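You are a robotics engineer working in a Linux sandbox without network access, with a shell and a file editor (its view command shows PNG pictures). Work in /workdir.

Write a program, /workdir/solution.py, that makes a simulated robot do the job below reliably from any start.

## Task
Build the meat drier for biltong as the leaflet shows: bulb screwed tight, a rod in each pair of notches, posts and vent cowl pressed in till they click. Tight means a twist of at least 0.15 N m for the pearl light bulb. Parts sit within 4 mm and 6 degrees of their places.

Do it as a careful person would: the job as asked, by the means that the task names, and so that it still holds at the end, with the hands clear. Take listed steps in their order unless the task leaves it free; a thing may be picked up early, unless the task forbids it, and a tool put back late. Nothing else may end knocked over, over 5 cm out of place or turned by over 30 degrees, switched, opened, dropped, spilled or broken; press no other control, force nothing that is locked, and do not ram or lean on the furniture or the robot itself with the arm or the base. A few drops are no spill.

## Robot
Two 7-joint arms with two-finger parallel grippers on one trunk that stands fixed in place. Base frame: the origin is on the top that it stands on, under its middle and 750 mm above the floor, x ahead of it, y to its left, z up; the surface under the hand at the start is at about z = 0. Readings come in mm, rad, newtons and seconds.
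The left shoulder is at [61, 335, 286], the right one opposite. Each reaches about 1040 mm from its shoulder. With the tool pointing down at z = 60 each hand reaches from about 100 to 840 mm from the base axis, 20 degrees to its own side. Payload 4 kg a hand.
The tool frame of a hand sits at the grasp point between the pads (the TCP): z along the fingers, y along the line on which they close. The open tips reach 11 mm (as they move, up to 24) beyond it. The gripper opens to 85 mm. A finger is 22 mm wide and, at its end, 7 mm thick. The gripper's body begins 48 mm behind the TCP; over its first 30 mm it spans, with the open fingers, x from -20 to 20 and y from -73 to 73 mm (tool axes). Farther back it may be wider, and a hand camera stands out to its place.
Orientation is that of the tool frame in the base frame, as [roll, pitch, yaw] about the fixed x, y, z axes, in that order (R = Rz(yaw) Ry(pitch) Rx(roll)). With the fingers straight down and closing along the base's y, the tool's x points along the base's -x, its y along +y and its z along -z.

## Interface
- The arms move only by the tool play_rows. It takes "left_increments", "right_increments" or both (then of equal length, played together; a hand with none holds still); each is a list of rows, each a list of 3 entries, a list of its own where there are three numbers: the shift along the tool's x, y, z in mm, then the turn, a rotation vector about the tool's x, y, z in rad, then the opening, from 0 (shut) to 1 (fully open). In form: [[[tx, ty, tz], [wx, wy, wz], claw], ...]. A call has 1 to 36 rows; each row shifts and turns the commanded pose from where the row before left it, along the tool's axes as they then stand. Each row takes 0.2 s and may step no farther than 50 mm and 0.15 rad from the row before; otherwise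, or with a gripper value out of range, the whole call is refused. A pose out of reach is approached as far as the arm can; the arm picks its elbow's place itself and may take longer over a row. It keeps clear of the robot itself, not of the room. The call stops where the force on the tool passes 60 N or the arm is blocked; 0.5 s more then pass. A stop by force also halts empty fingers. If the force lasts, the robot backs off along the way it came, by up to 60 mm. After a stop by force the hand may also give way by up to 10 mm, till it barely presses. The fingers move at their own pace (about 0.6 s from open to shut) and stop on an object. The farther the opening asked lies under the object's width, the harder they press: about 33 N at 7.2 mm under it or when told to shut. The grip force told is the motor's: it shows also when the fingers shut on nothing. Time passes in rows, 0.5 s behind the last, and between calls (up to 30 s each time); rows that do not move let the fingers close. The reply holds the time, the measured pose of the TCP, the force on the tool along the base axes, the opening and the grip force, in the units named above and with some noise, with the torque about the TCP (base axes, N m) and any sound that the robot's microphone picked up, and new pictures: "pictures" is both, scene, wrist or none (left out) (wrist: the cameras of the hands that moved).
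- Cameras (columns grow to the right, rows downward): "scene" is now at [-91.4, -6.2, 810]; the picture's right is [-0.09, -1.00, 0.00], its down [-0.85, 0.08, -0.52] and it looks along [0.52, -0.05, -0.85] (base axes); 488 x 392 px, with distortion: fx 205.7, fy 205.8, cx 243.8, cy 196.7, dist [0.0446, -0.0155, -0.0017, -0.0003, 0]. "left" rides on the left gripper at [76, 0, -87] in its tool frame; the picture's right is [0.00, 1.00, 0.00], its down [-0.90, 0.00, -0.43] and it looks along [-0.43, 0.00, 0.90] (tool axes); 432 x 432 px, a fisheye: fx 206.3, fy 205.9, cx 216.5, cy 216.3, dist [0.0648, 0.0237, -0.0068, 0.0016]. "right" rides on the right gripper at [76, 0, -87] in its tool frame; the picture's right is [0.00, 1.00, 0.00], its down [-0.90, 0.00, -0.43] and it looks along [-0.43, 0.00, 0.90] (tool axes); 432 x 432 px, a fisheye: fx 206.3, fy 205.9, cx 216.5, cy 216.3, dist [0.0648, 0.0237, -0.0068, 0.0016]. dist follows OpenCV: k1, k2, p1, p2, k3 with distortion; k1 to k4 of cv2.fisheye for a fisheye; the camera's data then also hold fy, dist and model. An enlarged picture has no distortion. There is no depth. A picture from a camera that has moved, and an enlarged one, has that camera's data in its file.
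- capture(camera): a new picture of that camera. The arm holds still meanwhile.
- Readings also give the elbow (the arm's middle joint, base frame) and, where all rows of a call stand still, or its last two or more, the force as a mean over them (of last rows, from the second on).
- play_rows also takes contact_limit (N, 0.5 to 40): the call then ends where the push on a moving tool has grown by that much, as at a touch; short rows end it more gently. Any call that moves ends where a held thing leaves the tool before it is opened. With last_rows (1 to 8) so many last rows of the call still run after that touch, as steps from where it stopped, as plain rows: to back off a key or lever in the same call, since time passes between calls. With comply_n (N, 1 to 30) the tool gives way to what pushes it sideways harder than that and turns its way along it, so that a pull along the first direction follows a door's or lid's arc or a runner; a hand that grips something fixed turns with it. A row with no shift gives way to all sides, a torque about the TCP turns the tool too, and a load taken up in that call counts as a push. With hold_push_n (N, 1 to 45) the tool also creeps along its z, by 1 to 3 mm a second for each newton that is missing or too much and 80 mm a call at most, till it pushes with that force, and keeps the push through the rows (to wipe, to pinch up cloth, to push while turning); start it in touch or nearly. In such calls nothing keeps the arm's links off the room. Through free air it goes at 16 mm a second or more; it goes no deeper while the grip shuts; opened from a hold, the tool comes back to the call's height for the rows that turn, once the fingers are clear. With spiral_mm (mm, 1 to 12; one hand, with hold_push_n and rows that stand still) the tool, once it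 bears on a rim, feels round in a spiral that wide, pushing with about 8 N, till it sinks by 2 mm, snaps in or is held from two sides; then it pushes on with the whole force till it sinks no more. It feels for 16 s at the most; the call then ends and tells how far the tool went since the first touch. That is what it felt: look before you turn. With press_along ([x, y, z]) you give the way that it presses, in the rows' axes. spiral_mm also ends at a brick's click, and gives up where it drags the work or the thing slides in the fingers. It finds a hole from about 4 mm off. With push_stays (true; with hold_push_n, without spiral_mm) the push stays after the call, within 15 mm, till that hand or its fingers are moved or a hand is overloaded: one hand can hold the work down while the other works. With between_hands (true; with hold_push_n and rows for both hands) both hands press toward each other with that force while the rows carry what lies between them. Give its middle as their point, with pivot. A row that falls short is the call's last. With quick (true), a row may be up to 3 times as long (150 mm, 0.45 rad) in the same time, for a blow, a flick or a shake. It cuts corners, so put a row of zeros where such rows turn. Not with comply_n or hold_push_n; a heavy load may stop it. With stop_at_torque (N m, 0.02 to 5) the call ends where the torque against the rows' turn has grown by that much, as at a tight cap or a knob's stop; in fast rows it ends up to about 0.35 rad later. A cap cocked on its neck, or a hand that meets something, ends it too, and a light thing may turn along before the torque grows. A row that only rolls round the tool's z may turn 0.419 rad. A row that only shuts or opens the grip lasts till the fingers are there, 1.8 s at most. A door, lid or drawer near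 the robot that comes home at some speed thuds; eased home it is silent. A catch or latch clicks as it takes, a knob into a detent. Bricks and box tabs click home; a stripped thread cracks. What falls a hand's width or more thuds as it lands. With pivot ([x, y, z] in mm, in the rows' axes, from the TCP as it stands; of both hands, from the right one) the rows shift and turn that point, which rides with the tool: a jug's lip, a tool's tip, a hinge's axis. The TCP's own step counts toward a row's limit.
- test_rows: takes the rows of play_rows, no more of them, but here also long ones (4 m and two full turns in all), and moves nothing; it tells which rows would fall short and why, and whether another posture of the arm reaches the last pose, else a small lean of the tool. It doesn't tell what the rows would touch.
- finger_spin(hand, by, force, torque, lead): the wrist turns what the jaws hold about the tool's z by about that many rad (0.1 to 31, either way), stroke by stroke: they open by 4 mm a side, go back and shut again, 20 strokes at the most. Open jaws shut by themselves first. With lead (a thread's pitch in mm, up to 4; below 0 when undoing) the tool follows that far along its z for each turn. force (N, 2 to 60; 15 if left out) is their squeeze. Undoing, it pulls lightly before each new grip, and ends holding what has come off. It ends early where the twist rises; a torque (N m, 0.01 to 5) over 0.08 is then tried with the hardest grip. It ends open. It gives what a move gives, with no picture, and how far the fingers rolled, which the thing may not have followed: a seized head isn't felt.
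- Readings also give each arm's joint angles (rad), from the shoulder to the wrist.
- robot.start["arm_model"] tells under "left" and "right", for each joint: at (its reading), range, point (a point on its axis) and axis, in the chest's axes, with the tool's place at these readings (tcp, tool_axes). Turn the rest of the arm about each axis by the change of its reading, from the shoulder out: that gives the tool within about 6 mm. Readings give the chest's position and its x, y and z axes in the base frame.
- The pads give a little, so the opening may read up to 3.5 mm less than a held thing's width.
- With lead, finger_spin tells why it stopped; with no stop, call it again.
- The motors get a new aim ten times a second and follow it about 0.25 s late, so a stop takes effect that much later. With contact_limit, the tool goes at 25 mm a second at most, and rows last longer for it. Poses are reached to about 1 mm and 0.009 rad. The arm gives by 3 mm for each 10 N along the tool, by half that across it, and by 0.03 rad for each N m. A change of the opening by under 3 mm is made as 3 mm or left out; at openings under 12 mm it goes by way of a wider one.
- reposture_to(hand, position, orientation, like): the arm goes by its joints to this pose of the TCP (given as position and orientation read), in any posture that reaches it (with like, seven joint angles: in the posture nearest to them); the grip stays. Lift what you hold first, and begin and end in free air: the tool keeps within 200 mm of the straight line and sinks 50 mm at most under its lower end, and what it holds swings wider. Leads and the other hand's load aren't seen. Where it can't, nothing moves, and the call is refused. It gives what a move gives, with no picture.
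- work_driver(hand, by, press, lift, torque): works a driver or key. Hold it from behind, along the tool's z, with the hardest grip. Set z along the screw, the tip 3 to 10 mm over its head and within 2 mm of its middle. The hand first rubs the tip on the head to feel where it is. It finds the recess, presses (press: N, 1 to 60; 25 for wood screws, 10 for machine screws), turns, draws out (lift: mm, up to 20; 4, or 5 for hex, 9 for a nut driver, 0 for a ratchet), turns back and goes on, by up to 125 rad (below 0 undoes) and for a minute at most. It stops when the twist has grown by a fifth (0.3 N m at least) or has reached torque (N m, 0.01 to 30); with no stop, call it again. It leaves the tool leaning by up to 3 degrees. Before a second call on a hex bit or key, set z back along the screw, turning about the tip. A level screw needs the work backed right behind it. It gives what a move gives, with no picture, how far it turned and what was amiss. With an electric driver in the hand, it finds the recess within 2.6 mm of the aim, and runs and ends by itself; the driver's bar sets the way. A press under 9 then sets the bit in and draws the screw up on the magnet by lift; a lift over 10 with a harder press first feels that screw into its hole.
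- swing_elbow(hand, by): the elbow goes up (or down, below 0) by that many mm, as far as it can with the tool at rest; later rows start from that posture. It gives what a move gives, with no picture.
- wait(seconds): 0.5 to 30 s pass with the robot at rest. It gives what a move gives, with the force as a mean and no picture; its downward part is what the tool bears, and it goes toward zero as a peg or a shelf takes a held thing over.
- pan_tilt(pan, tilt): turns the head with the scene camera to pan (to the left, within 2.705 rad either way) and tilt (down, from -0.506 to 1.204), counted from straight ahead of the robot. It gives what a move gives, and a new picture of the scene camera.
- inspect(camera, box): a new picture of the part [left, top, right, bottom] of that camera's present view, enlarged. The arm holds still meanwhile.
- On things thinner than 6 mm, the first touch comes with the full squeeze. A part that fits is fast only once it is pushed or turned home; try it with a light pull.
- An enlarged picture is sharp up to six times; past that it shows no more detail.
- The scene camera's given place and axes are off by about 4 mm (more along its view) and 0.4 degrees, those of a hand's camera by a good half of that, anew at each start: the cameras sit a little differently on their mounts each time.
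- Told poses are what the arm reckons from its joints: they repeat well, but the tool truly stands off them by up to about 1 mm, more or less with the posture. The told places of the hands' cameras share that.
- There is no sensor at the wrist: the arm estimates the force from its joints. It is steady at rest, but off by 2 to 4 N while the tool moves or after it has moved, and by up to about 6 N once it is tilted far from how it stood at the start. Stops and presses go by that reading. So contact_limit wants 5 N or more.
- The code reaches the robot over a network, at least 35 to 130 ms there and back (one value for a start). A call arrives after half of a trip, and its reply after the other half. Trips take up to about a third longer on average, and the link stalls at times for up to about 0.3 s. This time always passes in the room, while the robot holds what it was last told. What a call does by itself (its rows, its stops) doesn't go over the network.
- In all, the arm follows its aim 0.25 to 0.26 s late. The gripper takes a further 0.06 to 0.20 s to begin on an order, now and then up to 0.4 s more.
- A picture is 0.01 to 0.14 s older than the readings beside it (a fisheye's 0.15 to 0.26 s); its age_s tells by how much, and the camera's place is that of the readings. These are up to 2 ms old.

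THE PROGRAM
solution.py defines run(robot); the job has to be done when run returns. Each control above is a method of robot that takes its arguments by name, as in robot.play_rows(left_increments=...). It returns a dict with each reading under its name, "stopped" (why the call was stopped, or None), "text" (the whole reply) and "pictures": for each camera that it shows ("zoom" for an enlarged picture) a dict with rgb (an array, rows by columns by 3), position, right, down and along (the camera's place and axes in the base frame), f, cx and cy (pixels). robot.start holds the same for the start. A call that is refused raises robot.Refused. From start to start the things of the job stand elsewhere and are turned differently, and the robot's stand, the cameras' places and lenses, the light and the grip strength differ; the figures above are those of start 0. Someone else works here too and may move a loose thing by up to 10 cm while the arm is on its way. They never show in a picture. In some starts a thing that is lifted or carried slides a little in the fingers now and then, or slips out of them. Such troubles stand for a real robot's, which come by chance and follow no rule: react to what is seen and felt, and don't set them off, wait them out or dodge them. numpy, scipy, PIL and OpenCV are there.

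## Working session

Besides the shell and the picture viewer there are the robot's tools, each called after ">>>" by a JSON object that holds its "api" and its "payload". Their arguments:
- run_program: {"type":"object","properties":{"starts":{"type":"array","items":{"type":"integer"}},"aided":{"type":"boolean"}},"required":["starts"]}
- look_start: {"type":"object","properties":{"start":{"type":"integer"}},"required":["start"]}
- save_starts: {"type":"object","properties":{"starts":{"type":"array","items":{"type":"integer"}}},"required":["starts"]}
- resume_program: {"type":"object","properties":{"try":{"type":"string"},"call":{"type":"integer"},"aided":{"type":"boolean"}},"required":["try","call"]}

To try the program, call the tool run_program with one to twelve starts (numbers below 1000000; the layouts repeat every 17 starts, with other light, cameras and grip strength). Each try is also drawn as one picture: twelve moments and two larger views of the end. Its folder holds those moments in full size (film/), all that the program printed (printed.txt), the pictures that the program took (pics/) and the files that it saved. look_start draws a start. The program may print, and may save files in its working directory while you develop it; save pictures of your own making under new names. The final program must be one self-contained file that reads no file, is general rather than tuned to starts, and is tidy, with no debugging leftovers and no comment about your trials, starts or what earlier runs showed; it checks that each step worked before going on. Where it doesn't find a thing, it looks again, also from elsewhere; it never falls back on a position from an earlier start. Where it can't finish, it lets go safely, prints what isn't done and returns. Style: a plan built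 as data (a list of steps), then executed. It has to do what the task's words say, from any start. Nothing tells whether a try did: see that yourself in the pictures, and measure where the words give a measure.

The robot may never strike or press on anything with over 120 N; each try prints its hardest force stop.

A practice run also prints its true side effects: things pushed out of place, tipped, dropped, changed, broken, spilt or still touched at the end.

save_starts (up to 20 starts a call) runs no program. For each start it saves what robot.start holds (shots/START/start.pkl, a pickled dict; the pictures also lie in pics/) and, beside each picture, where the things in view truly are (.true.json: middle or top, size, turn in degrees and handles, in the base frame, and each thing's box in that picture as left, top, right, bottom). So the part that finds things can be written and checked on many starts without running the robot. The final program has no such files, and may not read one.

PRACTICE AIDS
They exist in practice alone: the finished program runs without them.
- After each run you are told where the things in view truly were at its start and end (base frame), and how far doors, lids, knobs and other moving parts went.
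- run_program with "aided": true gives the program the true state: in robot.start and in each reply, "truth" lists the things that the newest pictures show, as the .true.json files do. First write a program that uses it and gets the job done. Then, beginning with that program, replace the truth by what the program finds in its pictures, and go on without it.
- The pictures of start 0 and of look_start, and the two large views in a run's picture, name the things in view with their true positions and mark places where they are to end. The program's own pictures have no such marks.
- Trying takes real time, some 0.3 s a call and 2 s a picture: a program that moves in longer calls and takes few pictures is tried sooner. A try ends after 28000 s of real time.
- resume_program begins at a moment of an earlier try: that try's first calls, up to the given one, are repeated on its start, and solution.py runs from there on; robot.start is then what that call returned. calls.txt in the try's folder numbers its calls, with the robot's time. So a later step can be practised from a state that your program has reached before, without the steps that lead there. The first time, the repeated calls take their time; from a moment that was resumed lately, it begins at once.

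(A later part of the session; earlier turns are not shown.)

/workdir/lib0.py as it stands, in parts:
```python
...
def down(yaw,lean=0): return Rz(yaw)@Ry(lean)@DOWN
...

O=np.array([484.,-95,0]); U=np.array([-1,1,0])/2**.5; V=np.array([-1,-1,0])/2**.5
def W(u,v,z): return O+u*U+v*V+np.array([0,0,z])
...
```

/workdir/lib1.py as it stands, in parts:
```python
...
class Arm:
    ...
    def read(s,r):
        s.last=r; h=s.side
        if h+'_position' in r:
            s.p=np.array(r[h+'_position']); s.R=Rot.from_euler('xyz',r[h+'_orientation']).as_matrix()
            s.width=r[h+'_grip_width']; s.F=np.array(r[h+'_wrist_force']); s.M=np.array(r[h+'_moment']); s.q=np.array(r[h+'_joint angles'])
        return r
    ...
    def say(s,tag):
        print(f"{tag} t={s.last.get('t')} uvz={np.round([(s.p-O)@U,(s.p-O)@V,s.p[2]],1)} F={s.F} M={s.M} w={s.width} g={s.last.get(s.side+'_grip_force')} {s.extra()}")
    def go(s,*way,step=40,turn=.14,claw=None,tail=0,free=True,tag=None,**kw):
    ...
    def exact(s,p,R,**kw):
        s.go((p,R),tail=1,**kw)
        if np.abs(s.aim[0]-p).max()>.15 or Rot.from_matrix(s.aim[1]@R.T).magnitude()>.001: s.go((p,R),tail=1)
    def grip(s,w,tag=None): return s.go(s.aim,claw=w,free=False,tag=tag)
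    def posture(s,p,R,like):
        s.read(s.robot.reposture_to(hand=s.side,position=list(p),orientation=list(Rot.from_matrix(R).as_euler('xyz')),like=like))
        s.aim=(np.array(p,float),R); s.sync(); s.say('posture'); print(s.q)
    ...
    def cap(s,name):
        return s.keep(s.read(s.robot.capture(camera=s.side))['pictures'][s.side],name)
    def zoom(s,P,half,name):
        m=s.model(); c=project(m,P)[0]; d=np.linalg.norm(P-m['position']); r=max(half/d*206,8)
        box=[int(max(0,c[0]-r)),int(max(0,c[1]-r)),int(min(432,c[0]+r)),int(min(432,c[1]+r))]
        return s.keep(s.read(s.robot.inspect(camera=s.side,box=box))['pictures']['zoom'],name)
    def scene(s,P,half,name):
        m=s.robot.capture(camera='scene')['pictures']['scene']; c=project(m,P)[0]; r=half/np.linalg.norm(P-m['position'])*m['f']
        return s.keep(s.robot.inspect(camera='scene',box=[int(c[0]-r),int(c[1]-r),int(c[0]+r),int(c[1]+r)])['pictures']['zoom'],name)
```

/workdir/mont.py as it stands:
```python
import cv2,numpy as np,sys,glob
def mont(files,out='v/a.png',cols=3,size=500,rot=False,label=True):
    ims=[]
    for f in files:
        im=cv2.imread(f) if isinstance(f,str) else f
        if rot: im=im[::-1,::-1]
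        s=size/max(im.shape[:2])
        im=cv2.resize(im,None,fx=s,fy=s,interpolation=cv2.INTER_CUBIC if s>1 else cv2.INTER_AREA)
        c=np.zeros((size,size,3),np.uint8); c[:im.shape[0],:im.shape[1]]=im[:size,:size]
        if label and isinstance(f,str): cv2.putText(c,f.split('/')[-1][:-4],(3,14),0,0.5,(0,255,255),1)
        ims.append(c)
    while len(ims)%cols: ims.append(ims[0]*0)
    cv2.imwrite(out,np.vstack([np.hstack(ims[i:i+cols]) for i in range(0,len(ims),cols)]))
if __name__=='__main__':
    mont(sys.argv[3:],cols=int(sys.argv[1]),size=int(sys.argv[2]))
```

View /workdir/v/a.png

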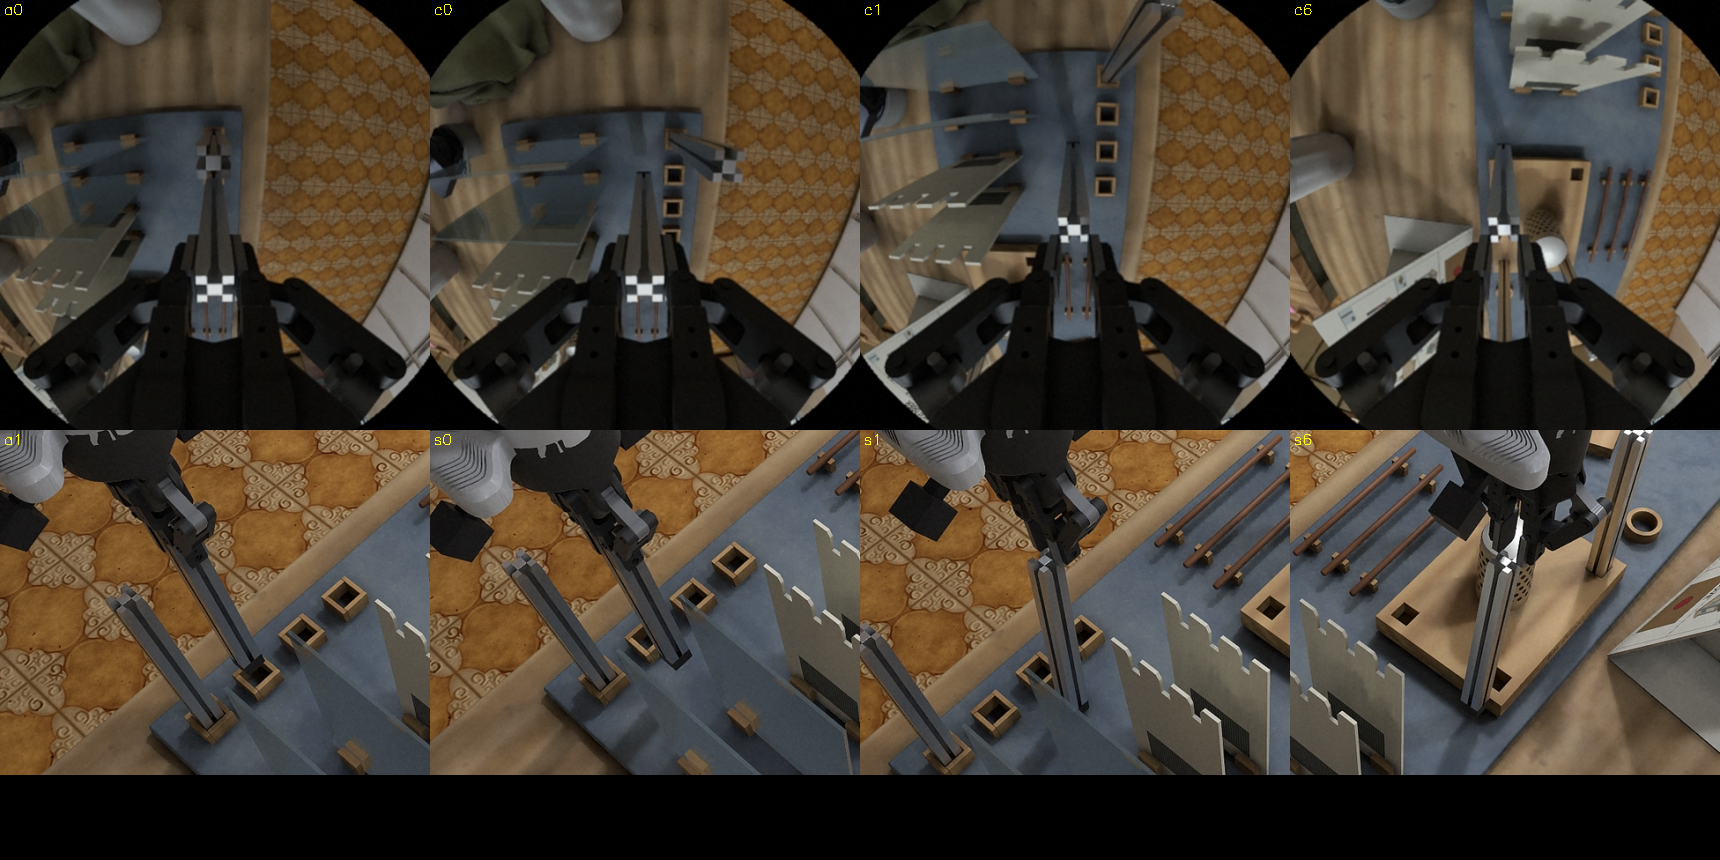

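```bash
cd /workdir; sed -i 's/^O=np.array(\[484.,-95,0\])/O=np.array([484.7,-94.9,0])/' lib0.py; cat > exp1.py <<'E'
from lib1 import *
def truth(A,name):
    r=A.robot.capture(camera='scene')
    return [t for t in r['truth'] if t['name']==name]
def setup(robot):
    L=Arm(robot,'left'); A=Arm(robot,'right')
    L.go((L.p+[0,0,30],None),([330,520,380],down(-20)))
    A.posture([450,-200,400],down(-45),[-0.4,0.5,-0.8,1.3,0.4,1.6,1.4])
    return L,A
def bulb(A):
    R=down(-45); b=W(-185.7,124.7,59.5)
    A.go((b+Z*150,R),claw=65); A.exact(b+Z*60,R); A.go((b,R),step=20)
    A.grip(38); A.go((b+Z*90,R),step=20)
    h=W(0,65,68)
    A.go((h+Z*80,R),step=25); A.exact(h+Z*53,R)
    A.go((h+Z*20,R),step=3,contact_limit=6,tag='bulb down')
    A.read(A.robot.finger_spin(hand='right',by=20,force=15,torque=0.25,lead=3.6)); A.say('spin')
    A.aim=(A.p.copy(),A.R.copy()); A.claw=A.width/85
    A.go((h+Z*150,A.R),step=25); print(A.q); A.go((h+Z*150,R))
def guard(A):
    R=down(-45); g=np.array(truth(A,'bulb guard')[0]['centre']); g[2]=106
    A.go((g+Z*110,R),claw=80); A.exact(g+Z*40,R); A.go((g-Z*10,R),step=20); A.grip(45,'grip guard')
    A.go((g+Z*130,R),step=25); A.go((W(0,65,236),R),step=25); A.exact(W(0,65,220),R)
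    A.go((W(0,65,115),R),step=5,contact_limit=8,tag='guard down')
    A.grip(80); A.go((W(0,65,280),R))
def posts(A):
    R=down(-45)
    for k,(u,(hu,hv)) in enumerate(zip([230,286,342,398],[(-90,125),(90,125),(-90,5),(90,5)])):
        t=W(u,-125,230)
        A.go((W(120,-80,280),R),(t+Z*30,R),claw=40); A.exact(t+Z*28,R); A.cap(f'pv{k}'); A.go((t-Z*30,R),step=15); A.grip(0,'grip post')
        A.go((t+Z*0,R),step=10,tag='lift')
        way=[W(u,-75,230),W(160,-75,230),W(150,-60,245)]
        if hv>60: way+=[W(150,5,245),W(hu/2,5,245),W(hu/2,hv,245)] if hu<0 else [W(150,hv,245)]
        else: way+=[W(150,-35,245),W(hu,-35,245)]
        if hv>60 and hu<0: way=way[:3]+[W(140,5,245),W(-90,5,245)]
        A.go(*[(p,R) for p in way+[W(hu,hv,245)]],step=25,tag='carried')
        A.exact(W(hu,hv,233),R); A.cap(f'p{k}c'); A.zoom(W(hu,hv,42),22,f'p{k}a'); A.scene(W(hu,hv,130),130,f'p{k}s')
        A.go((W(hu,hv,200),R),step=3,contact_limit=8,tag='post down')
        A.go((W(hu,hv,200),R),step=1,contact_limit=28,tag='post push')
        A.grip(40,'open'); A.go((W(hu,hv,290),R),step=20)
def panels(A):
    for k,(u,(hu,hv),yaw) in enumerate(zip([221,276.3,337,396.5],[(-90,65),(90,65),(0,125),(0,5)],[-135,-135,-45,-45])):
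        R=down(-135); t=W(u-2*0,60,210)
        A.go((A.aim[0]*[1,1,0]+Z*300,None),(W(u,60,290),R),claw=22); A.exact(t+Z*45,R); A.cap(f'qv{k}'); A.go((t-Z*25,R),step=15); A.grip(0,'grip panel')
        A.go((t+Z*10,R),step=10,tag='lift'); A.go((W(u,60,425),R),step=20); R=down(yaw)
        A.go((W(hu,hv,425),R),step=25,turn=.1,tag='carried'); A.exact(W(hu,hv,420),R)
        A.cap(f'q{k}c'); A.zoom(A.p+R@[55 if k<2 else 85,0,175],22,f'q{k}a'); A.scene(W(hu,hv,330),150,f'q{k}s')
        A.go((W(hu,hv,380),R),step=3,contact_limit=6,tag='panel in')
        A.go((W(hu,hv,230),R),step=15,tag='panel slide')
        A.go((W(hu,hv,200),R),step=3,contact_limit=8,tag='panel down')
        A.grip(22); A.go((W(hu,hv,300),R),step=20)
def rods(A):
    R=down(-45)
    for k,(v,hv) in enumerate(zip([-145,-103,-61],[95,65,35])):
        t=W(0,v,39)
        A.go((W(0,-100,300),R),claw=22); A.go((W(0,-140,250),R),(W(0,-140,100),R),(t+Z*40,R)); A.exact(t+Z*30,R); A.cap(f'rv{k}'); A.go((t,R),step=10); A.grip(0,'grip rod')
        A.go((W(0,v,70),R),(W(0,-140,100),R),(W(0,-140,280),R),(W(0,hv,280),R),step=25); A.exact(W(0,hv,262),R); A.cap(f'r{k}c'); A.scene(W(0,hv,240),130,f'r{k}s')
        A.go((W(0,hv,230),R),step=3,contact_limit=5,tag='rod down'); A.grip(18); A.go((W(0,hv,300),R),step=20)
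E
cat > solution.py <<'E'
import sys,os
sys.path.insert(0,'/workdir')
from exp1 import *
def run(robot):
    L,A=setup(robot)
    bulb(A); guard(A); posts(A); panels(A); rods(A)
    A.go((W(-100,-100,400),down(-45))); A.scene(W(0,65,130),200,'s')
E
```

```text
(no output)
```

>>> {"api": "run_program", "payload": {"starts": [7], "aided": true}}

```text
start 7: the program ran to its end; ended at 362 s after 216 calls; force stops 0; side effects: ww drier end2 on the floor; picture: runs/009_start7/film.png
truly, at the start (base frame, mm): bulb guard middle [614.0, -359.0, 59.0], turned -66.0 degrees; end panel middle [285.0, 19.0, 111.0], turned 135.0 degrees; clear side pane middle [203.0, 101.0, 111.0], turned 135.0 degrees; end panel middle [246.0, 58.0, 111.0], turned 135.0 degrees; clear side pane middle [161.0, 143.0, 111.0], turned 135.0 degrees; hanging rod middle [527.0, -52.0, 28.0], turned 135.0 degrees; hanging rod middle [557.0, -22.0, 28.0], turned 135.0 degrees; hanging rod middle [587.0, 7.0, 28.0], turned 135.0 degrees; drier lid middle [732.0, -272.0, 29.0], turned 135.0 degrees; pearl light bulb middle [527.0, -314.0, 47.0], turned 135.0 degrees; corner post middle [410.0, 156.0, 121.0], turned 135.0 degrees; corner post middle [370.0, 195.0, 121.0], turned 135.0 degrees; corner post middle [331.0, 235.0, 121.0], turned 135.0 degrees; corner post middle [291.0, 274.0, 121.0], turned 135.0 degrees; vent cowl middle [691.0, -464.0, 28.0], turned -1.0 degrees; meat drier leaflet middle [424.0, -454.0, 133.0], turned 133.0 degrees
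truly, at the end (base frame, mm): bulb guard middle [437.0, -144.0, 87.0], turned -62.0 degrees; end panel middle [591.0, -278.0, 36.0], turned -45.0 degrees; clear side pane middle [407.0, -209.0, 79.0], turned -133.0 degrees; end panel middle [774.0, 350.0, -748.0], turned 41.0 degrees; clear side pane middle [477.0, -100.0, 139.0], turned -140.0 degrees; hanging rod middle [372.0, -210.0, 61.0], turned -70.0 degrees; hanging rod middle [371.0, -256.0, 11.0], turned 135.0 degrees; hanging rod middle [345.0, -219.0, 4.0], turned 136.0 degrees; drier lid middle [731.0, -274.0, 29.0], turned 135.0 degrees; pearl light bulb middle [436.0, -145.0, 83.0], turned 139.0 degrees; corner post middle [417.0, 163.0, 121.0], turned 135.0 degrees; corner post middle [322.0, -128.0, 133.0], turned 135.0 degrees; corner post middle [538.0, -170.0, 133.0], turned 135.0 degrees; corner post middle [370.0, -74.0, 127.0], turned 134.0 degrees; vent cowl middle [691.0, -467.0, 28.0], turned -1.0 degrees; drier base middle [436.0, -145.0, 40.0], turned 135.0 degrees
07  0.09] w=2.7 g=30.0 
panel down err=17.0 t=277.2 uvz=[ -0.3 124.7 217. ] F=[ 2.5  1.8 -0.8] M=[-0.24  0.44 -0.02] w=2.7 g=29.3 stopped in row 8 (right hand): the force on the tool changed by as much as was asked; the commanded pose now lies on the row's line, as far along as the tool got
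grip panel err=0.8 t=286.9 uvz=[397.   59.5 185.4] F=[2.1 0.5 0.8] M=[0.17 0.23 0.25] w=3.2 g=29.0 
lift err=1.3 t=288.4 uvz=[396.8  59.8 221.2] F=[ 0.5 -1.2 -2.2] M=[ 0.24  0.04 -0.04] w=2.7 g=29.4 
carried err=0.8 t=295.1 uvz=[-2.000e-01  5.400e+00  4.244e+02] F=[ 0.1  1.  -2.7] M=[-0.13  0.   -0.07] w=2.7 g=29.2 
panel in err=1.3 t=299.6 uvz=[  0.4   5.2 378.8] F=[ 2.3  0.4 -2.1] M=[0.05 0.28 0.14] w=2.7 g=29.1 
panel slide err=2.3 t=302.1 uvz=[  1.2   5.6 228.1] F=[ 1.   1.5 -1.7] M=[0.06 0.64 0.05] w=2.7 g=29.4 
panel down err=22.8 t=303.8 uvz=[  1.1   4.4 222.8] F=[1.1 1.4 0.3] M=[ 0.    0.6  -0.29] w=3.2 g=29.3 stopped in row 5 (right hand): the force on the tool changed by as much as was asked; the commanded pose now lies on the row's line, as far along as the tool got
grip rod err=4.8 t=313.2 uvz=[  -0.5 -140.4   37.7] F=[-2.7 -3.5  0.6] M=[0.03 0.48 0.14] w=7.6 g=33.5 
rod down err=1.2 t=321.9 uvz=[1.000e-01 9.550e+01 2.289e+02] F=[-0.1  0.8 -0.3] M=[-0.14 -0.05  0.11] w=7.3 g=33.5 
grip rod err=4.5 t=331.3 uvz=[ -0.1 -98.6  38.5] F=[-5.  -4.6 -0.1] M=[0.11 0.19 0.07] w=7.6 g=34.2 
rod down err=0.4 t=339.9 uvz=[ -0.3  65.2 230.1] F=[ 0.3  0.  -0.6] M=[0.1  0.04 0.23] w=7.6 g=33.8 
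grip rod err=1.9 t=349.5 uvz=[  0.3 -62.5  40.1] F=[ 4.2  1.7 -1. ] M=[0.08 0.21 0.75] w=9.2 g=33.4 
None err=3.7 t=354.2 uvz=[  1.   32.5 282.5] F=[5.2 4.  1.4] M=[ 0.47 -0.05  0.59] w=8.4 g=33.5 
None err=5.2 t=355.2 uvz=[  0.8  31.8 266. ] F=[4.4 8.3 5.7] M=[ 0.11 -0.41  0.89] w=8.4 g=33.9 
None err=3.7 t=356.1 uvz=[  0.6  32.7 264.9] F=[6.1 9.7 9.9] M=[ 0.25 -0.29  0.95] w=8.4 g=34.2 
rod down err=35.0 t=357.5 uvz=[  1.1  28.3 264.3] F=[6.1 4.8 1. ] M=[ 0.07 -0.19  0.34] w=8.1 g=33.5 stopped in row 4 (right hand): the force on the tool changed by as much as was asked; the commanded pose now lies on the row's line, as far along as the tool got
None err=3.4 t=359.8 uvz=[ -0.5  38.1 298.7] F=[1.3 0.2 0.6] M=[ 0.11  0.14 -0.15] w=18.4 g=0.1 
None err=15.7 t=362.0 uvz=[-94.4 -89.  390.2] F=[ 1.2  1.1 -0.4] M=[-0.01  0.11 -0.09] w=18.4 g=0.1 right hand out of reach, approached as far as the arm can: row 5 (row 5: joint 6 at its end (1 is at the shoulder); short by 15.0 mm and 0.0 rad)
```

```bash
cd /workdir; head -38 runs/009_start7/printed.txt | cut -c1-230; python3 -c "
from mont import *
import os
d='runs/009_start7/'
mont([d+n+'.png' for n in 'pv0 p0c p0s p1s p2s p3s qv0 q0c q0a q0s q2c q2a q2s rv0 r0c'.split() if os.path.exists(d+n+'.png')],size=350,cols=5)"
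```

```text
posture t=8.8 uvz=[-49.9  99.3 400.2] F=[ 3.  -1.   0.2] M=[ 0.21  0.17 -0.02] w=85.3 g=0.0 
[-0.349  0.387 -1.054  1.271  0.34   1.667  1.724]
bulb down err=13.6 t=21.1 uvz=[ -0.7  65.3 101.6] F=[1.  1.4 1.5] M=[-0.1   0.01  0.08] w=44.3 g=19.9 stopped in row 9 (right hand): the force on the tool changed by as much as was asked; the commanded pose now lies on the row's l
spin t=78.9 uvz=[ 0.2 65.4 96.3] F=[0.8 0.2 1.8] M=[0.21 0.12 0.03] w=64.5 g=0.2 fingers rolled: 12.357 | strokes: 6 | stopped: the twist at the wrist rose to the torque asked for
[ 0.372  0.372 -0.133  1.703  0.066  1.077 -0.253]
grip guard err=0.9 t=91.8 uvz=[-278.5   95.7   96.4] F=[0.3 0.7 0.9] M=[ 0.08 -0.15  0.1 ] w=56.7 g=33.8 
guard down err=9.2 t=102.2 uvz=[-1.000e-01  6.450e+01  1.242e+02] F=[1.4 1.1 1.3] M=[-0.14  0.12  0.14] w=56.7 g=33.8 stopped in row 21 (right hand): the force on the tool changed by as much as was asked; the commanded pose now li
grip post err=0.5 t=111.3 uvz=[ 229.6 -125.1  200.2] F=[ 0.9  0.4 -0.3] M=[-0.02  0.1   0.1 ] w=20.0 g=33.7 
lift err=0.6 t=112.4 uvz=[ 230.  -125.1  230.6] F=[ 1.8  1.  -0.3] M=[-0.23  0.16 -0.07] w=20.0 g=33.6 
carried err=278.2 t=114.4 uvz=[145.4 -23.3 246.6] F=[1.7 0.5 1.6] M=[ 0.12  0.35 -0.06] w=0.0 g=22.6 stopped in row 8 (right hand): the held thing left the tool; the commanded pose is now the measured one
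None err=2.1 t=116.6 uvz=[-89.5 127.  232.4] F=[0.5 1.6 0.5] M=[-0.16  0.24 -0.08] w=0.0 g=23.1 
post down err=1.2 t=120.5 uvz=[-89.7 125.1 198.8] F=[1.9 1.2 1. ] M=[-0.05  0.15  0.25] w=0.0 g=22.4 
post push err=0.6 t=121.2 uvz=[-89.4 125.2 199.8] F=[1.8 1.2 0.6] M=[-0.05  0.2   0.04] w=0.0 g=23.1 
open err=0.6 t=122.3 uvz=[-89.4 125.2 199.8] F=[1.7 1.2 0.7] M=[-0.02  0.2   0.03] w=40.0 g=0.1 
None err=3.2 t=127.0 uvz=[ 284.5 -127.1  261.9] F=[2.4 0.1 0.6] M=[0.19 0.16 0.06] w=40.0 g=0.0 
grip post err=1.5 t=130.7 uvz=[ 286.4 -124.   200.9] F=[ 0.7 -1.   2.1] M=[-0.44  0.71  0.05] w=20.0 g=33.7 
lift err=1.3 t=132.1 uvz=[ 285.7 -126.   230.7] F=[ 2.6 -0.1 -0.9] M=[ 0.08  0.31 -0.18] w=20.0 g=33.7 
carried err=1.8 t=136.8 uvz=[ 90.9 125.2 243.4] F=[ 0.2  1.3 -2. ] M=[-0.19  0.05 -0.01] w=20.0 g=34.0 
post down err=28.8 t=140.3 uvz=[ 91.4 123.6 228.7] F=[0.3 0.  0. ] M=[ 0.12 -0.03  0.01] w=20.0 g=34.2 stopped in row 5 (right hand): the force on the tool changed by as much as was asked; the commanded pose now lies on the row's 
post push err=25.4 t=143.9 uvz=[ 91.4 123.8 225.3] F=[ 0.3 -1.1 -0.4] M=[ 0.21 -0.06  0.05] w=20.0 g=33.4 stopped in row 15 (right hand): the force on the tool changed by as much as was asked; the commanded pose now lies on the ro
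open err=0.6 t=145.3 uvz=[ 90.9 124.2 225.4] F=[ 0.9 -0.9  1.3] M=[0.2  0.14 0.05] w=40.5 g=0.1 
grip post err=2.8 t=154.0 uvz=[ 341.7 -123.2  201.2] F=[-0.2 -1.6  4.4] M=[-0.31  0.56  0.11] w=20.0 g=33.7 
lift err=1.0 t=155.3 uvz=[ 342.4 -124.3  230.6] F=[ 1.4 -1.2 -2. ] M=[ 0.22  0.03 -0.16] w=20.0 g=33.9 
carried err=0.9 t=160.9 uvz=[-89.7   5.8 245.1] F=[ 2.8  0.3 -1.3] M=[ 0.2   0.31 -0.22] w=20.0 g=33.6 
post down err=28.9 t=164.4 uvz=[-90.1   5.4 228.9] F=[ 1.8  1.2 -1.8] M=[-0.13  0.36  0.11] w=20.0 g=33.9 stopped in row 5 (right hand): the force on the tool changed by as much as was asked; the commanded pose now lies on the row
post push err=17.9 t=170.2 uvz=[-90.1   4.7 217.9] F=[ 0.7  1.  -1.2] M=[-0.08  0.1   0.02] w=20.0 g=34.0 stopped in row 26 (right hand): the force on the tool changed by as much as was asked; the commanded pose now lies on the ro
open err=1.1 t=171.4 uvz=[-89.9   5.3 218.8] F=[1.2 2.1 0.4] M=[-0.22  0.19 -0.01] w=40.5 g=0.0 
None err=2.2 t=177.2 uvz=[ 398.2 -124.   259.9] F=[ 2.1  0.6 -0.1] M=[0.   0.34 0.08] w=40.5 g=0.0 
grip post err=2.4 t=180.6 uvz=[ 398.  -122.9  201.1] F=[ 0.6 -2.   1. ] M=[-0.32  0.7  -0.05] w=20.0 g=33.6 
lift err=0.3 t=181.9 uvz=[ 398.2 -125.1  230.2] F=[ 2.2  0.  -0.9] M=[-0.02  0.21  0.  ] w=20.0 g=34.0 
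carried err=1.2 t=186.6 uvz=[ 89.9   6.1 244.4] F=[ 1.3 -0.7 -1.9] M=[ 0.22  0.37 -0.03] w=20.0 g=33.5 
post down err=28.8 t=189.0 uvz=[ 90.1   5.2 228.8] F=[ 1.  -0.4  1.2] M=[-0.09  0.27  0.15] w=20.0 g=33.4 stopped in row 4 (right hand): the force on the tool changed by as much as was asked; the commanded pose now lies on the row
post push err=13.7 t=195.7 uvz=[ 90.    4.9 213.7] F=[1.9 0.8 0.6] M=[-0.02  0.25  0.  ] w=20.0 g=34.0 stopped in row 29 (right hand): the force on the tool changed by as much as was asked; the commanded pose now lies on the row's
open err=0.0 t=196.6 uvz=[ 90.    4.9 213.7] F=[2.1 1.  0.5] M=[0.   0.27 0.  ] w=40.5 g=0.0 
grip panel err=0.6 t=204.8 uvz=[221.5  59.8 185. ] F=[0.7 0.3 0.1] M=[0.35 0.25 0.25] w=2.7 g=29.4 
lift err=1.1 t=206.8 uvz=[221.   59.7 219. ] F=[ 0.5  0.2 -1.2] M=[0.15 0.02 0.05] w=2.7 g=28.6 
carried err=0.3 t=213.5 uvz=[-90.   65.3 425.1] F=[ 2.1 -0.1 -0.3] M=[-0.06  0.3   0.03] w=2.7 g=28.8 
panel in err=1.0 t=218.0 uvz=[-89.3  64.4 379.6] F=[ 1.6  1.2 -0.5] M=[-0.07  0.17  0.34] w=2.7 g=28.9 
```

View /workdir/v/a.png

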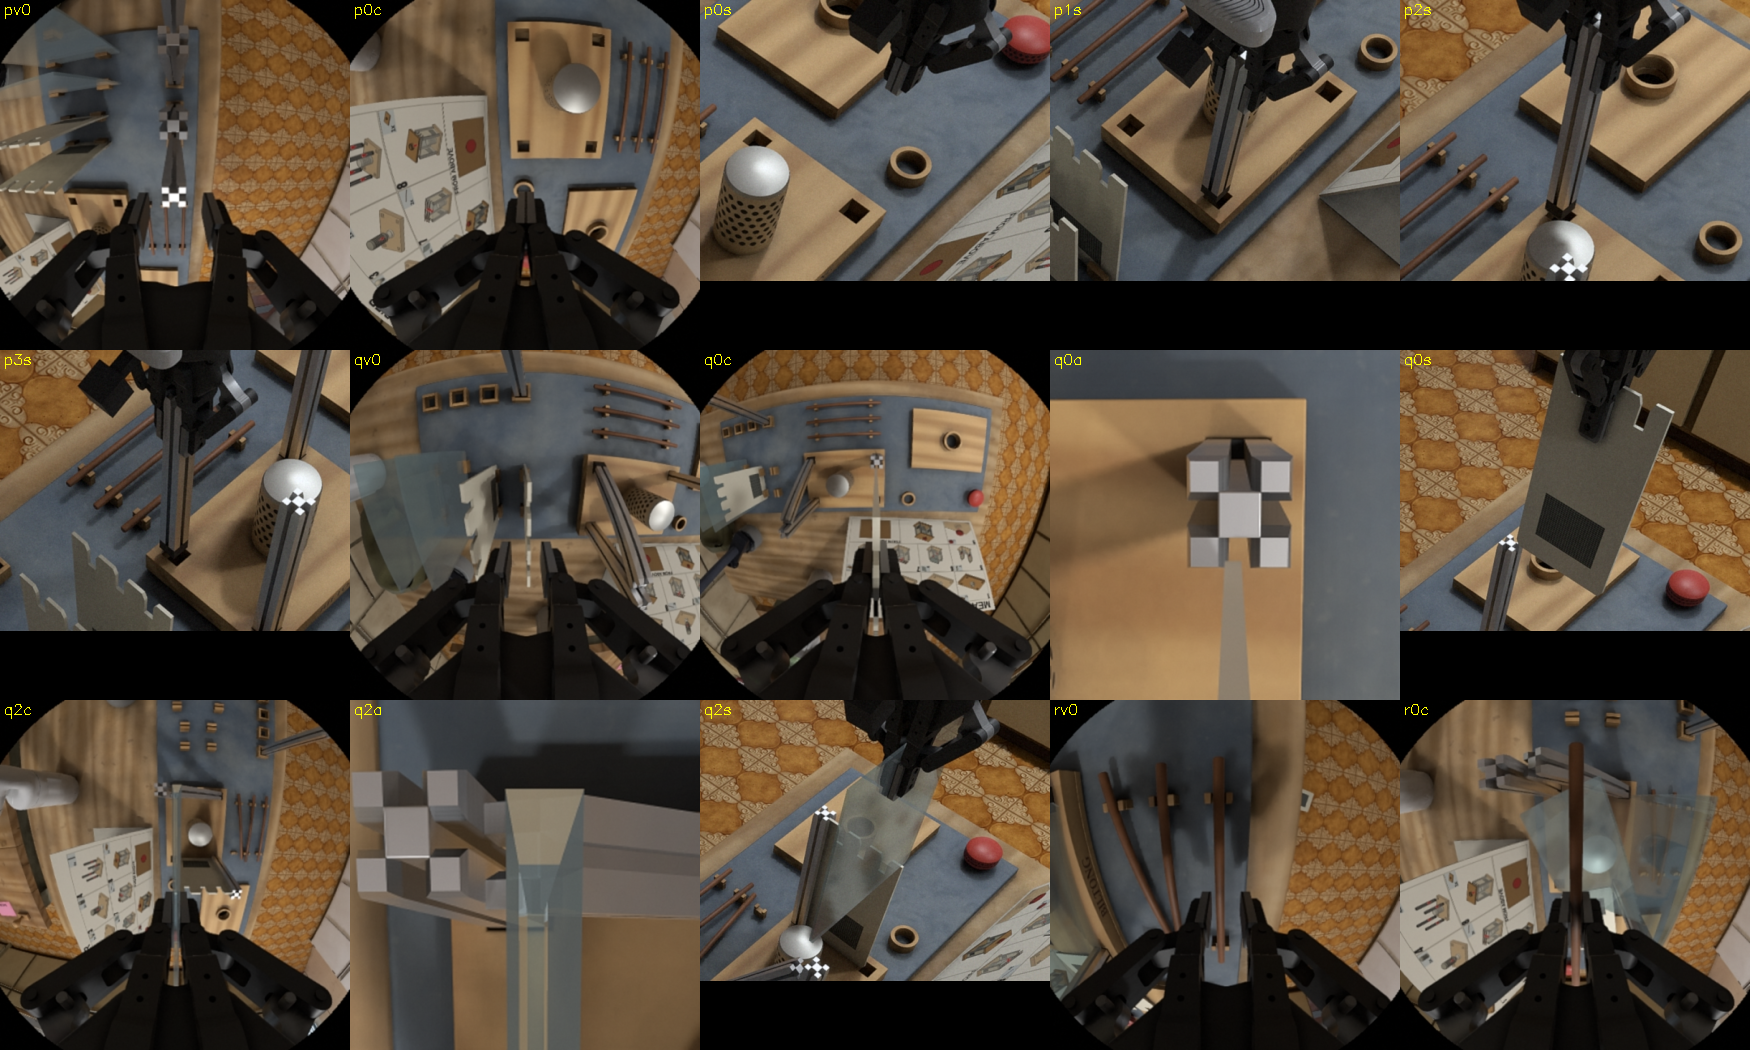

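```bash
cd /workdir; grep -n "11[0-4]\.. s" runs/009_start7/calls.txt; cat > solution.py <<'E'
import sys,os
sys.path.insert(0,'/workdir')
from lib1 import *
def run(robot):
    A=Arm(robot,'right'); A.claw=0; R=down(-45); A.aim=(W(230,-125,200),R); A.say('now')
    A.cap('c00')
    for k,p in enumerate([W(230,-125,z) for z in (210,220,230,230,230,230)]+[W(230,v,230) for v in (-120,-115,-105,-90,-75)]):
        A.go((p,R),step=10,tag='m'); A.cap(f'c{k+1:02d}')
E
```

```text
30:30 110.1 s play_rows
31:31 111.3 s play_rows
32:32 112.4 s play_rows
33:33 114.4 s play_rows
```

>>> {"api": "resume_program", "payload": {"try": "009_start7", "call": 31, "aided": true}}

```text
start 7: the program ran to its end; ended at 121 s after 23 calls; force stops 0; side effects: ww drier post1 is still touched; picture: runs/010_start7/film.png
truly, at the start (base frame, mm): bulb guard middle [614.0, -359.0, 59.0], turned -66.0 degrees; end panel middle [285.0, 19.0, 111.0], turned 135.0 degrees; clear side pane middle [203.0, 101.0, 111.0], turned 135.0 degrees; end panel middle [246.0, 58.0, 111.0], turned 135.0 degrees; clear side pane middle [161.0, 143.0, 111.0], turned 135.0 degrees; hanging rod middle [527.0, -52.0, 28.0], turned 135.0 degrees; hanging rod middle [557.0, -22.0, 28.0], turned 135.0 degrees; hanging rod middle [587.0, 7.0, 28.0], turned 135.0 degrees; drier lid middle [732.0, -272.0, 29.0], turned 135.0 degrees; pearl light bulb middle [527.0, -314.0, 47.0], turned 135.0 degrees; corner post middle [410.0, 156.0, 121.0], turned 135.0 degrees; corner post middle [370.0, 195.0, 121.0], turned 135.0 degrees; corner post middle [331.0, 235.0, 121.0], turned 135.0 degrees; corner post middle [291.0, 274.0, 121.0], turned 135.0 degrees; vent cowl middle [691.0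, -464.0, 28.0], turned -1.0 degrees; meat drier leaflet middle [424.0, -454.0, 133.0], turned 133.0 degrees
truly, at the end (base frame, mm): bulb guard middle [439.0, -140.0, 87.0], turned -62.0 degrees; end panel middle [285.0, 19.0, 111.0], turned 135.0 degrees; clear side pane middle [203.0, 101.0, 111.0], turned 135.0 degrees; end panel middle [246.0, 58.0, 111.0], turned 135.0 degrees; clear side pane middle [161.0, 143.0, 111.0], turned 135.0 degrees; hanging rod middle [527.0, -52.0, 28.0], turned 135.0 degrees; hanging rod middle [557.0, -22.0, 28.0], turned 135.0 degrees; hanging rod middle [587.0, 7.0, 28.0], turned 135.0 degrees; drier lid middle [732.0, -272.0, 29.0], turned 135.0 degrees; pearl light bulb middle [438.0, -141.0, 83.0], turned 139.0 degrees; corner post middle [392.0, 136.0, 132.0], turned 135.0 degrees; corner post middle [370.0, 195.0, 121.0], turned 135.0 degrees; corner post middle [331.0, 235.0, 121.0], turned 135.0 degrees; corner post middle [291.0, 274.0, 121.0], turned 135.0 degrees; vent cowl middle [691.0, -464.0, 28.0], turned -1.0 degrees; drier board middle [484.0, -95.0, 18.0], turned 135.0 degrees
now t=111.3 uvz=[ 229.5 -125.   200.4] F=[ 0.9  0.4 -0.3] M=[-0.02  0.1   0.1 ] w=20.0 g=34.3 
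m err=0.8 t=112.1 uvz=[ 229.7 -124.5  210.5] F=[ 0.5  1.8 -0.7] M=[-0.14 -0.01 -0.2 ] w=20.0 g=34.0 
m err=1.0 t=112.9 uvz=[ 230.1 -125.3  221. ] F=[0.3 1.6 1. ] M=[-0.11 -0.06 -0.15] w=20.8 g=0.1 
m err=0.3 t=113.7 uvz=[ 229.9 -124.8  230.2] F=[ 0.1  1.3 -0.4] M=[ 0.   -0.07 -0.09] w=20.0 g=34.0 
m err=0.3 t=114.5 uvz=[ 229.7 -125.   230. ] F=[-0.1  1.4 -0.4] M=[-0.02 -0.1  -0.1 ] w=20.0 g=33.3 
m err=0.3 t=115.2 uvz=[ 229.7 -125.   230.1] F=[ 0.1  1.4 -0.4] M=[-0.02 -0.08 -0.1 ] w=20.0 g=33.4 
m err=0.3 t=116.0 uvz=[ 229.7 -125.   230.1] F=[ 0.   1.3 -0.4] M=[-0.01 -0.08 -0.1 ] w=20.0 g=34.0 
m err=1.5 t=116.8 uvz=[ 229.7 -120.8  231.3] F=[ 1.1  2.9 -0.3] M=[ 0.11 -0.11 -0.09] w=20.0 g=34.0 
m err=1.6 t=117.6 uvz=[ 230.1 -116.5  230.4] F=[ 3.5  3.6 -0.9] M=[ 0.4  -0.15 -0.07] w=20.0 g=33.7 
m err=2.8 t=118.6 uvz=[ 230.  -107.6  230.9] F=[ 6.   3.9 -2.6] M=[ 1.   -0.28  0.09] w=21.3 g=34.0 
m err=2.3 t=119.6 uvz=[230.1 -91.4 231.8] F=[ 5.2  5.8 -2.3] M=[ 0.68 -0.66 -0.08] w=23.5 g=33.9 
m err=1.4 t=120.6 uvz=[230.2 -75.6 231.3] F=[ 7.   5.3 -1.9] M=[ 0.9  -0.3  -0.08] w=25.7 g=33.9
```

```bash
cd /workdir; python3 -c "
from mont import *
import glob
mont([cv2.imread(f)[130:370,140:290] for f in sorted(glob.glob('runs/010_start7/c*.png'))],size=280,cols=6)"
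```

```text
(no output)
```

View /workdir/v/a.png

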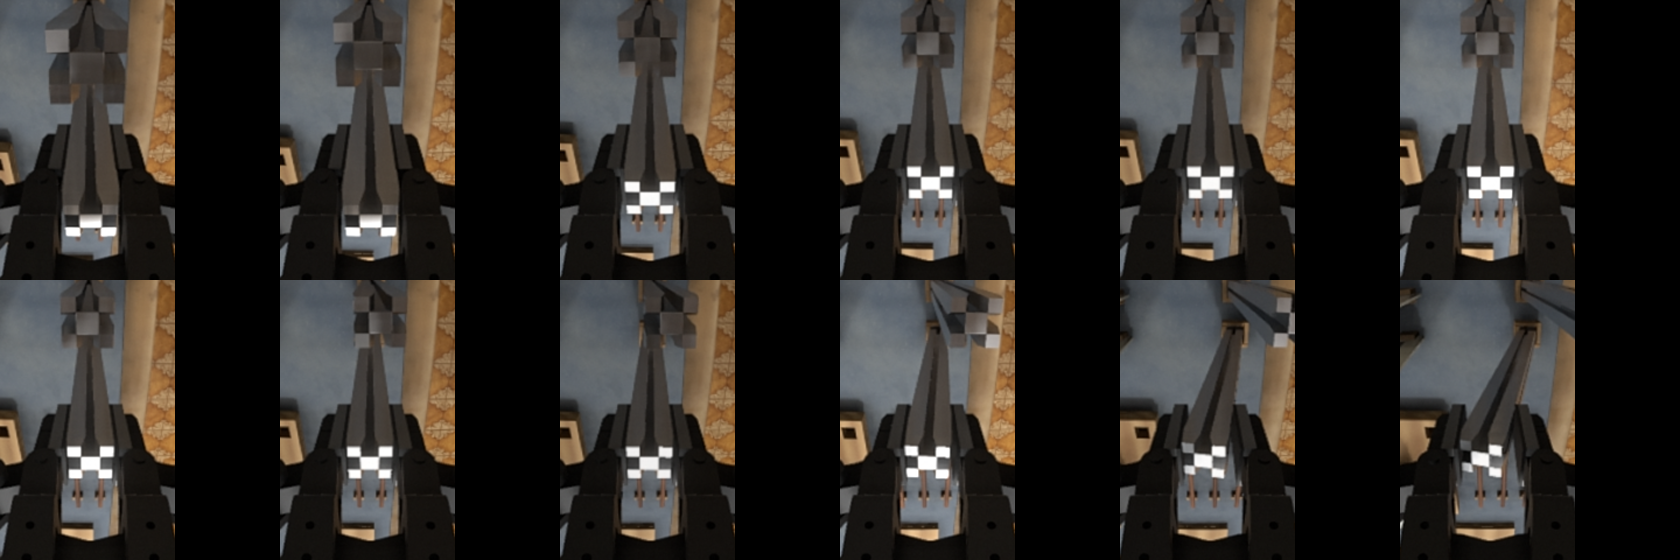

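```bash
cd /workdir; cat > solution.py <<'E'
import sys,os
sys.path.insert(0,'/workdir')
from exp1 import *
LOG=open('log.txt','w')
def run(robot):
    sys.stdout=LOG
    L=Arm(robot,'left'); A=Arm(robot,'right')
    L.go((L.p+[0,0,30],None),([330,520,380],down(-20)))
    A.go((A.p*[1,1,0]+Z*400,None))
    try: A.posture([450,-200,400],down(-45),[-0.4,0.5,-0.8,1.3,0.4,1.6,1.4])
    except robot.Refused as e: print('refused',e); LOG.flush(); return
    def look(n):
        return A.cap(n)['rgb'][265:345,205:228].astype(float)
    n=0
    for rnd in range(2):
      for k,u in enumerate([230,286,342,398]):
        R=down(-45); t=W(u,-125,230); n+=1
        A.go((W(u,-125,275),R),claw=40); A.exact(t+Z*28,R); A.go((t-Z*30,R),step=15); A.grip(0)
        ref=look(f'n{n}_0')
        if A.width<15: print(n,'nothing'); A.grip(40); A.go((W(u,-125,275),R)); continue
        path=[W(u,-125,232),W(u,-75,232),W(160,-75,232),W(130,0,250),W(130,30,400),W(-50,30,400),W(130,30,400),W(150,-75,250),W(u,-75,240),W(u,-125,240)]
        ok=True
        for j,p in enumerate(path):
            A.go((p,R),step=25); im=look(f'n{n}_{j+1}'); d=np.abs(im-ref).mean()
            print(n,j+1,A.last['t'],round(d,1),A.width,A.last['right_grip_force'])
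            if A.last['stopped'] or A.width<15: ok=False; break
            if j==0 and d>25:
                print('slid at lift'); break
        if ok: A.exact(W(u,-125,232),R); A.go((W(u,-125,195),R),step=3,contact_limit=8,tag='back')
        A.grip(40); A.go((A.p*[1,1,0]+Z*max(A.p[2],275),R))
    LOG.flush()
E
```

```text
(no output)
```

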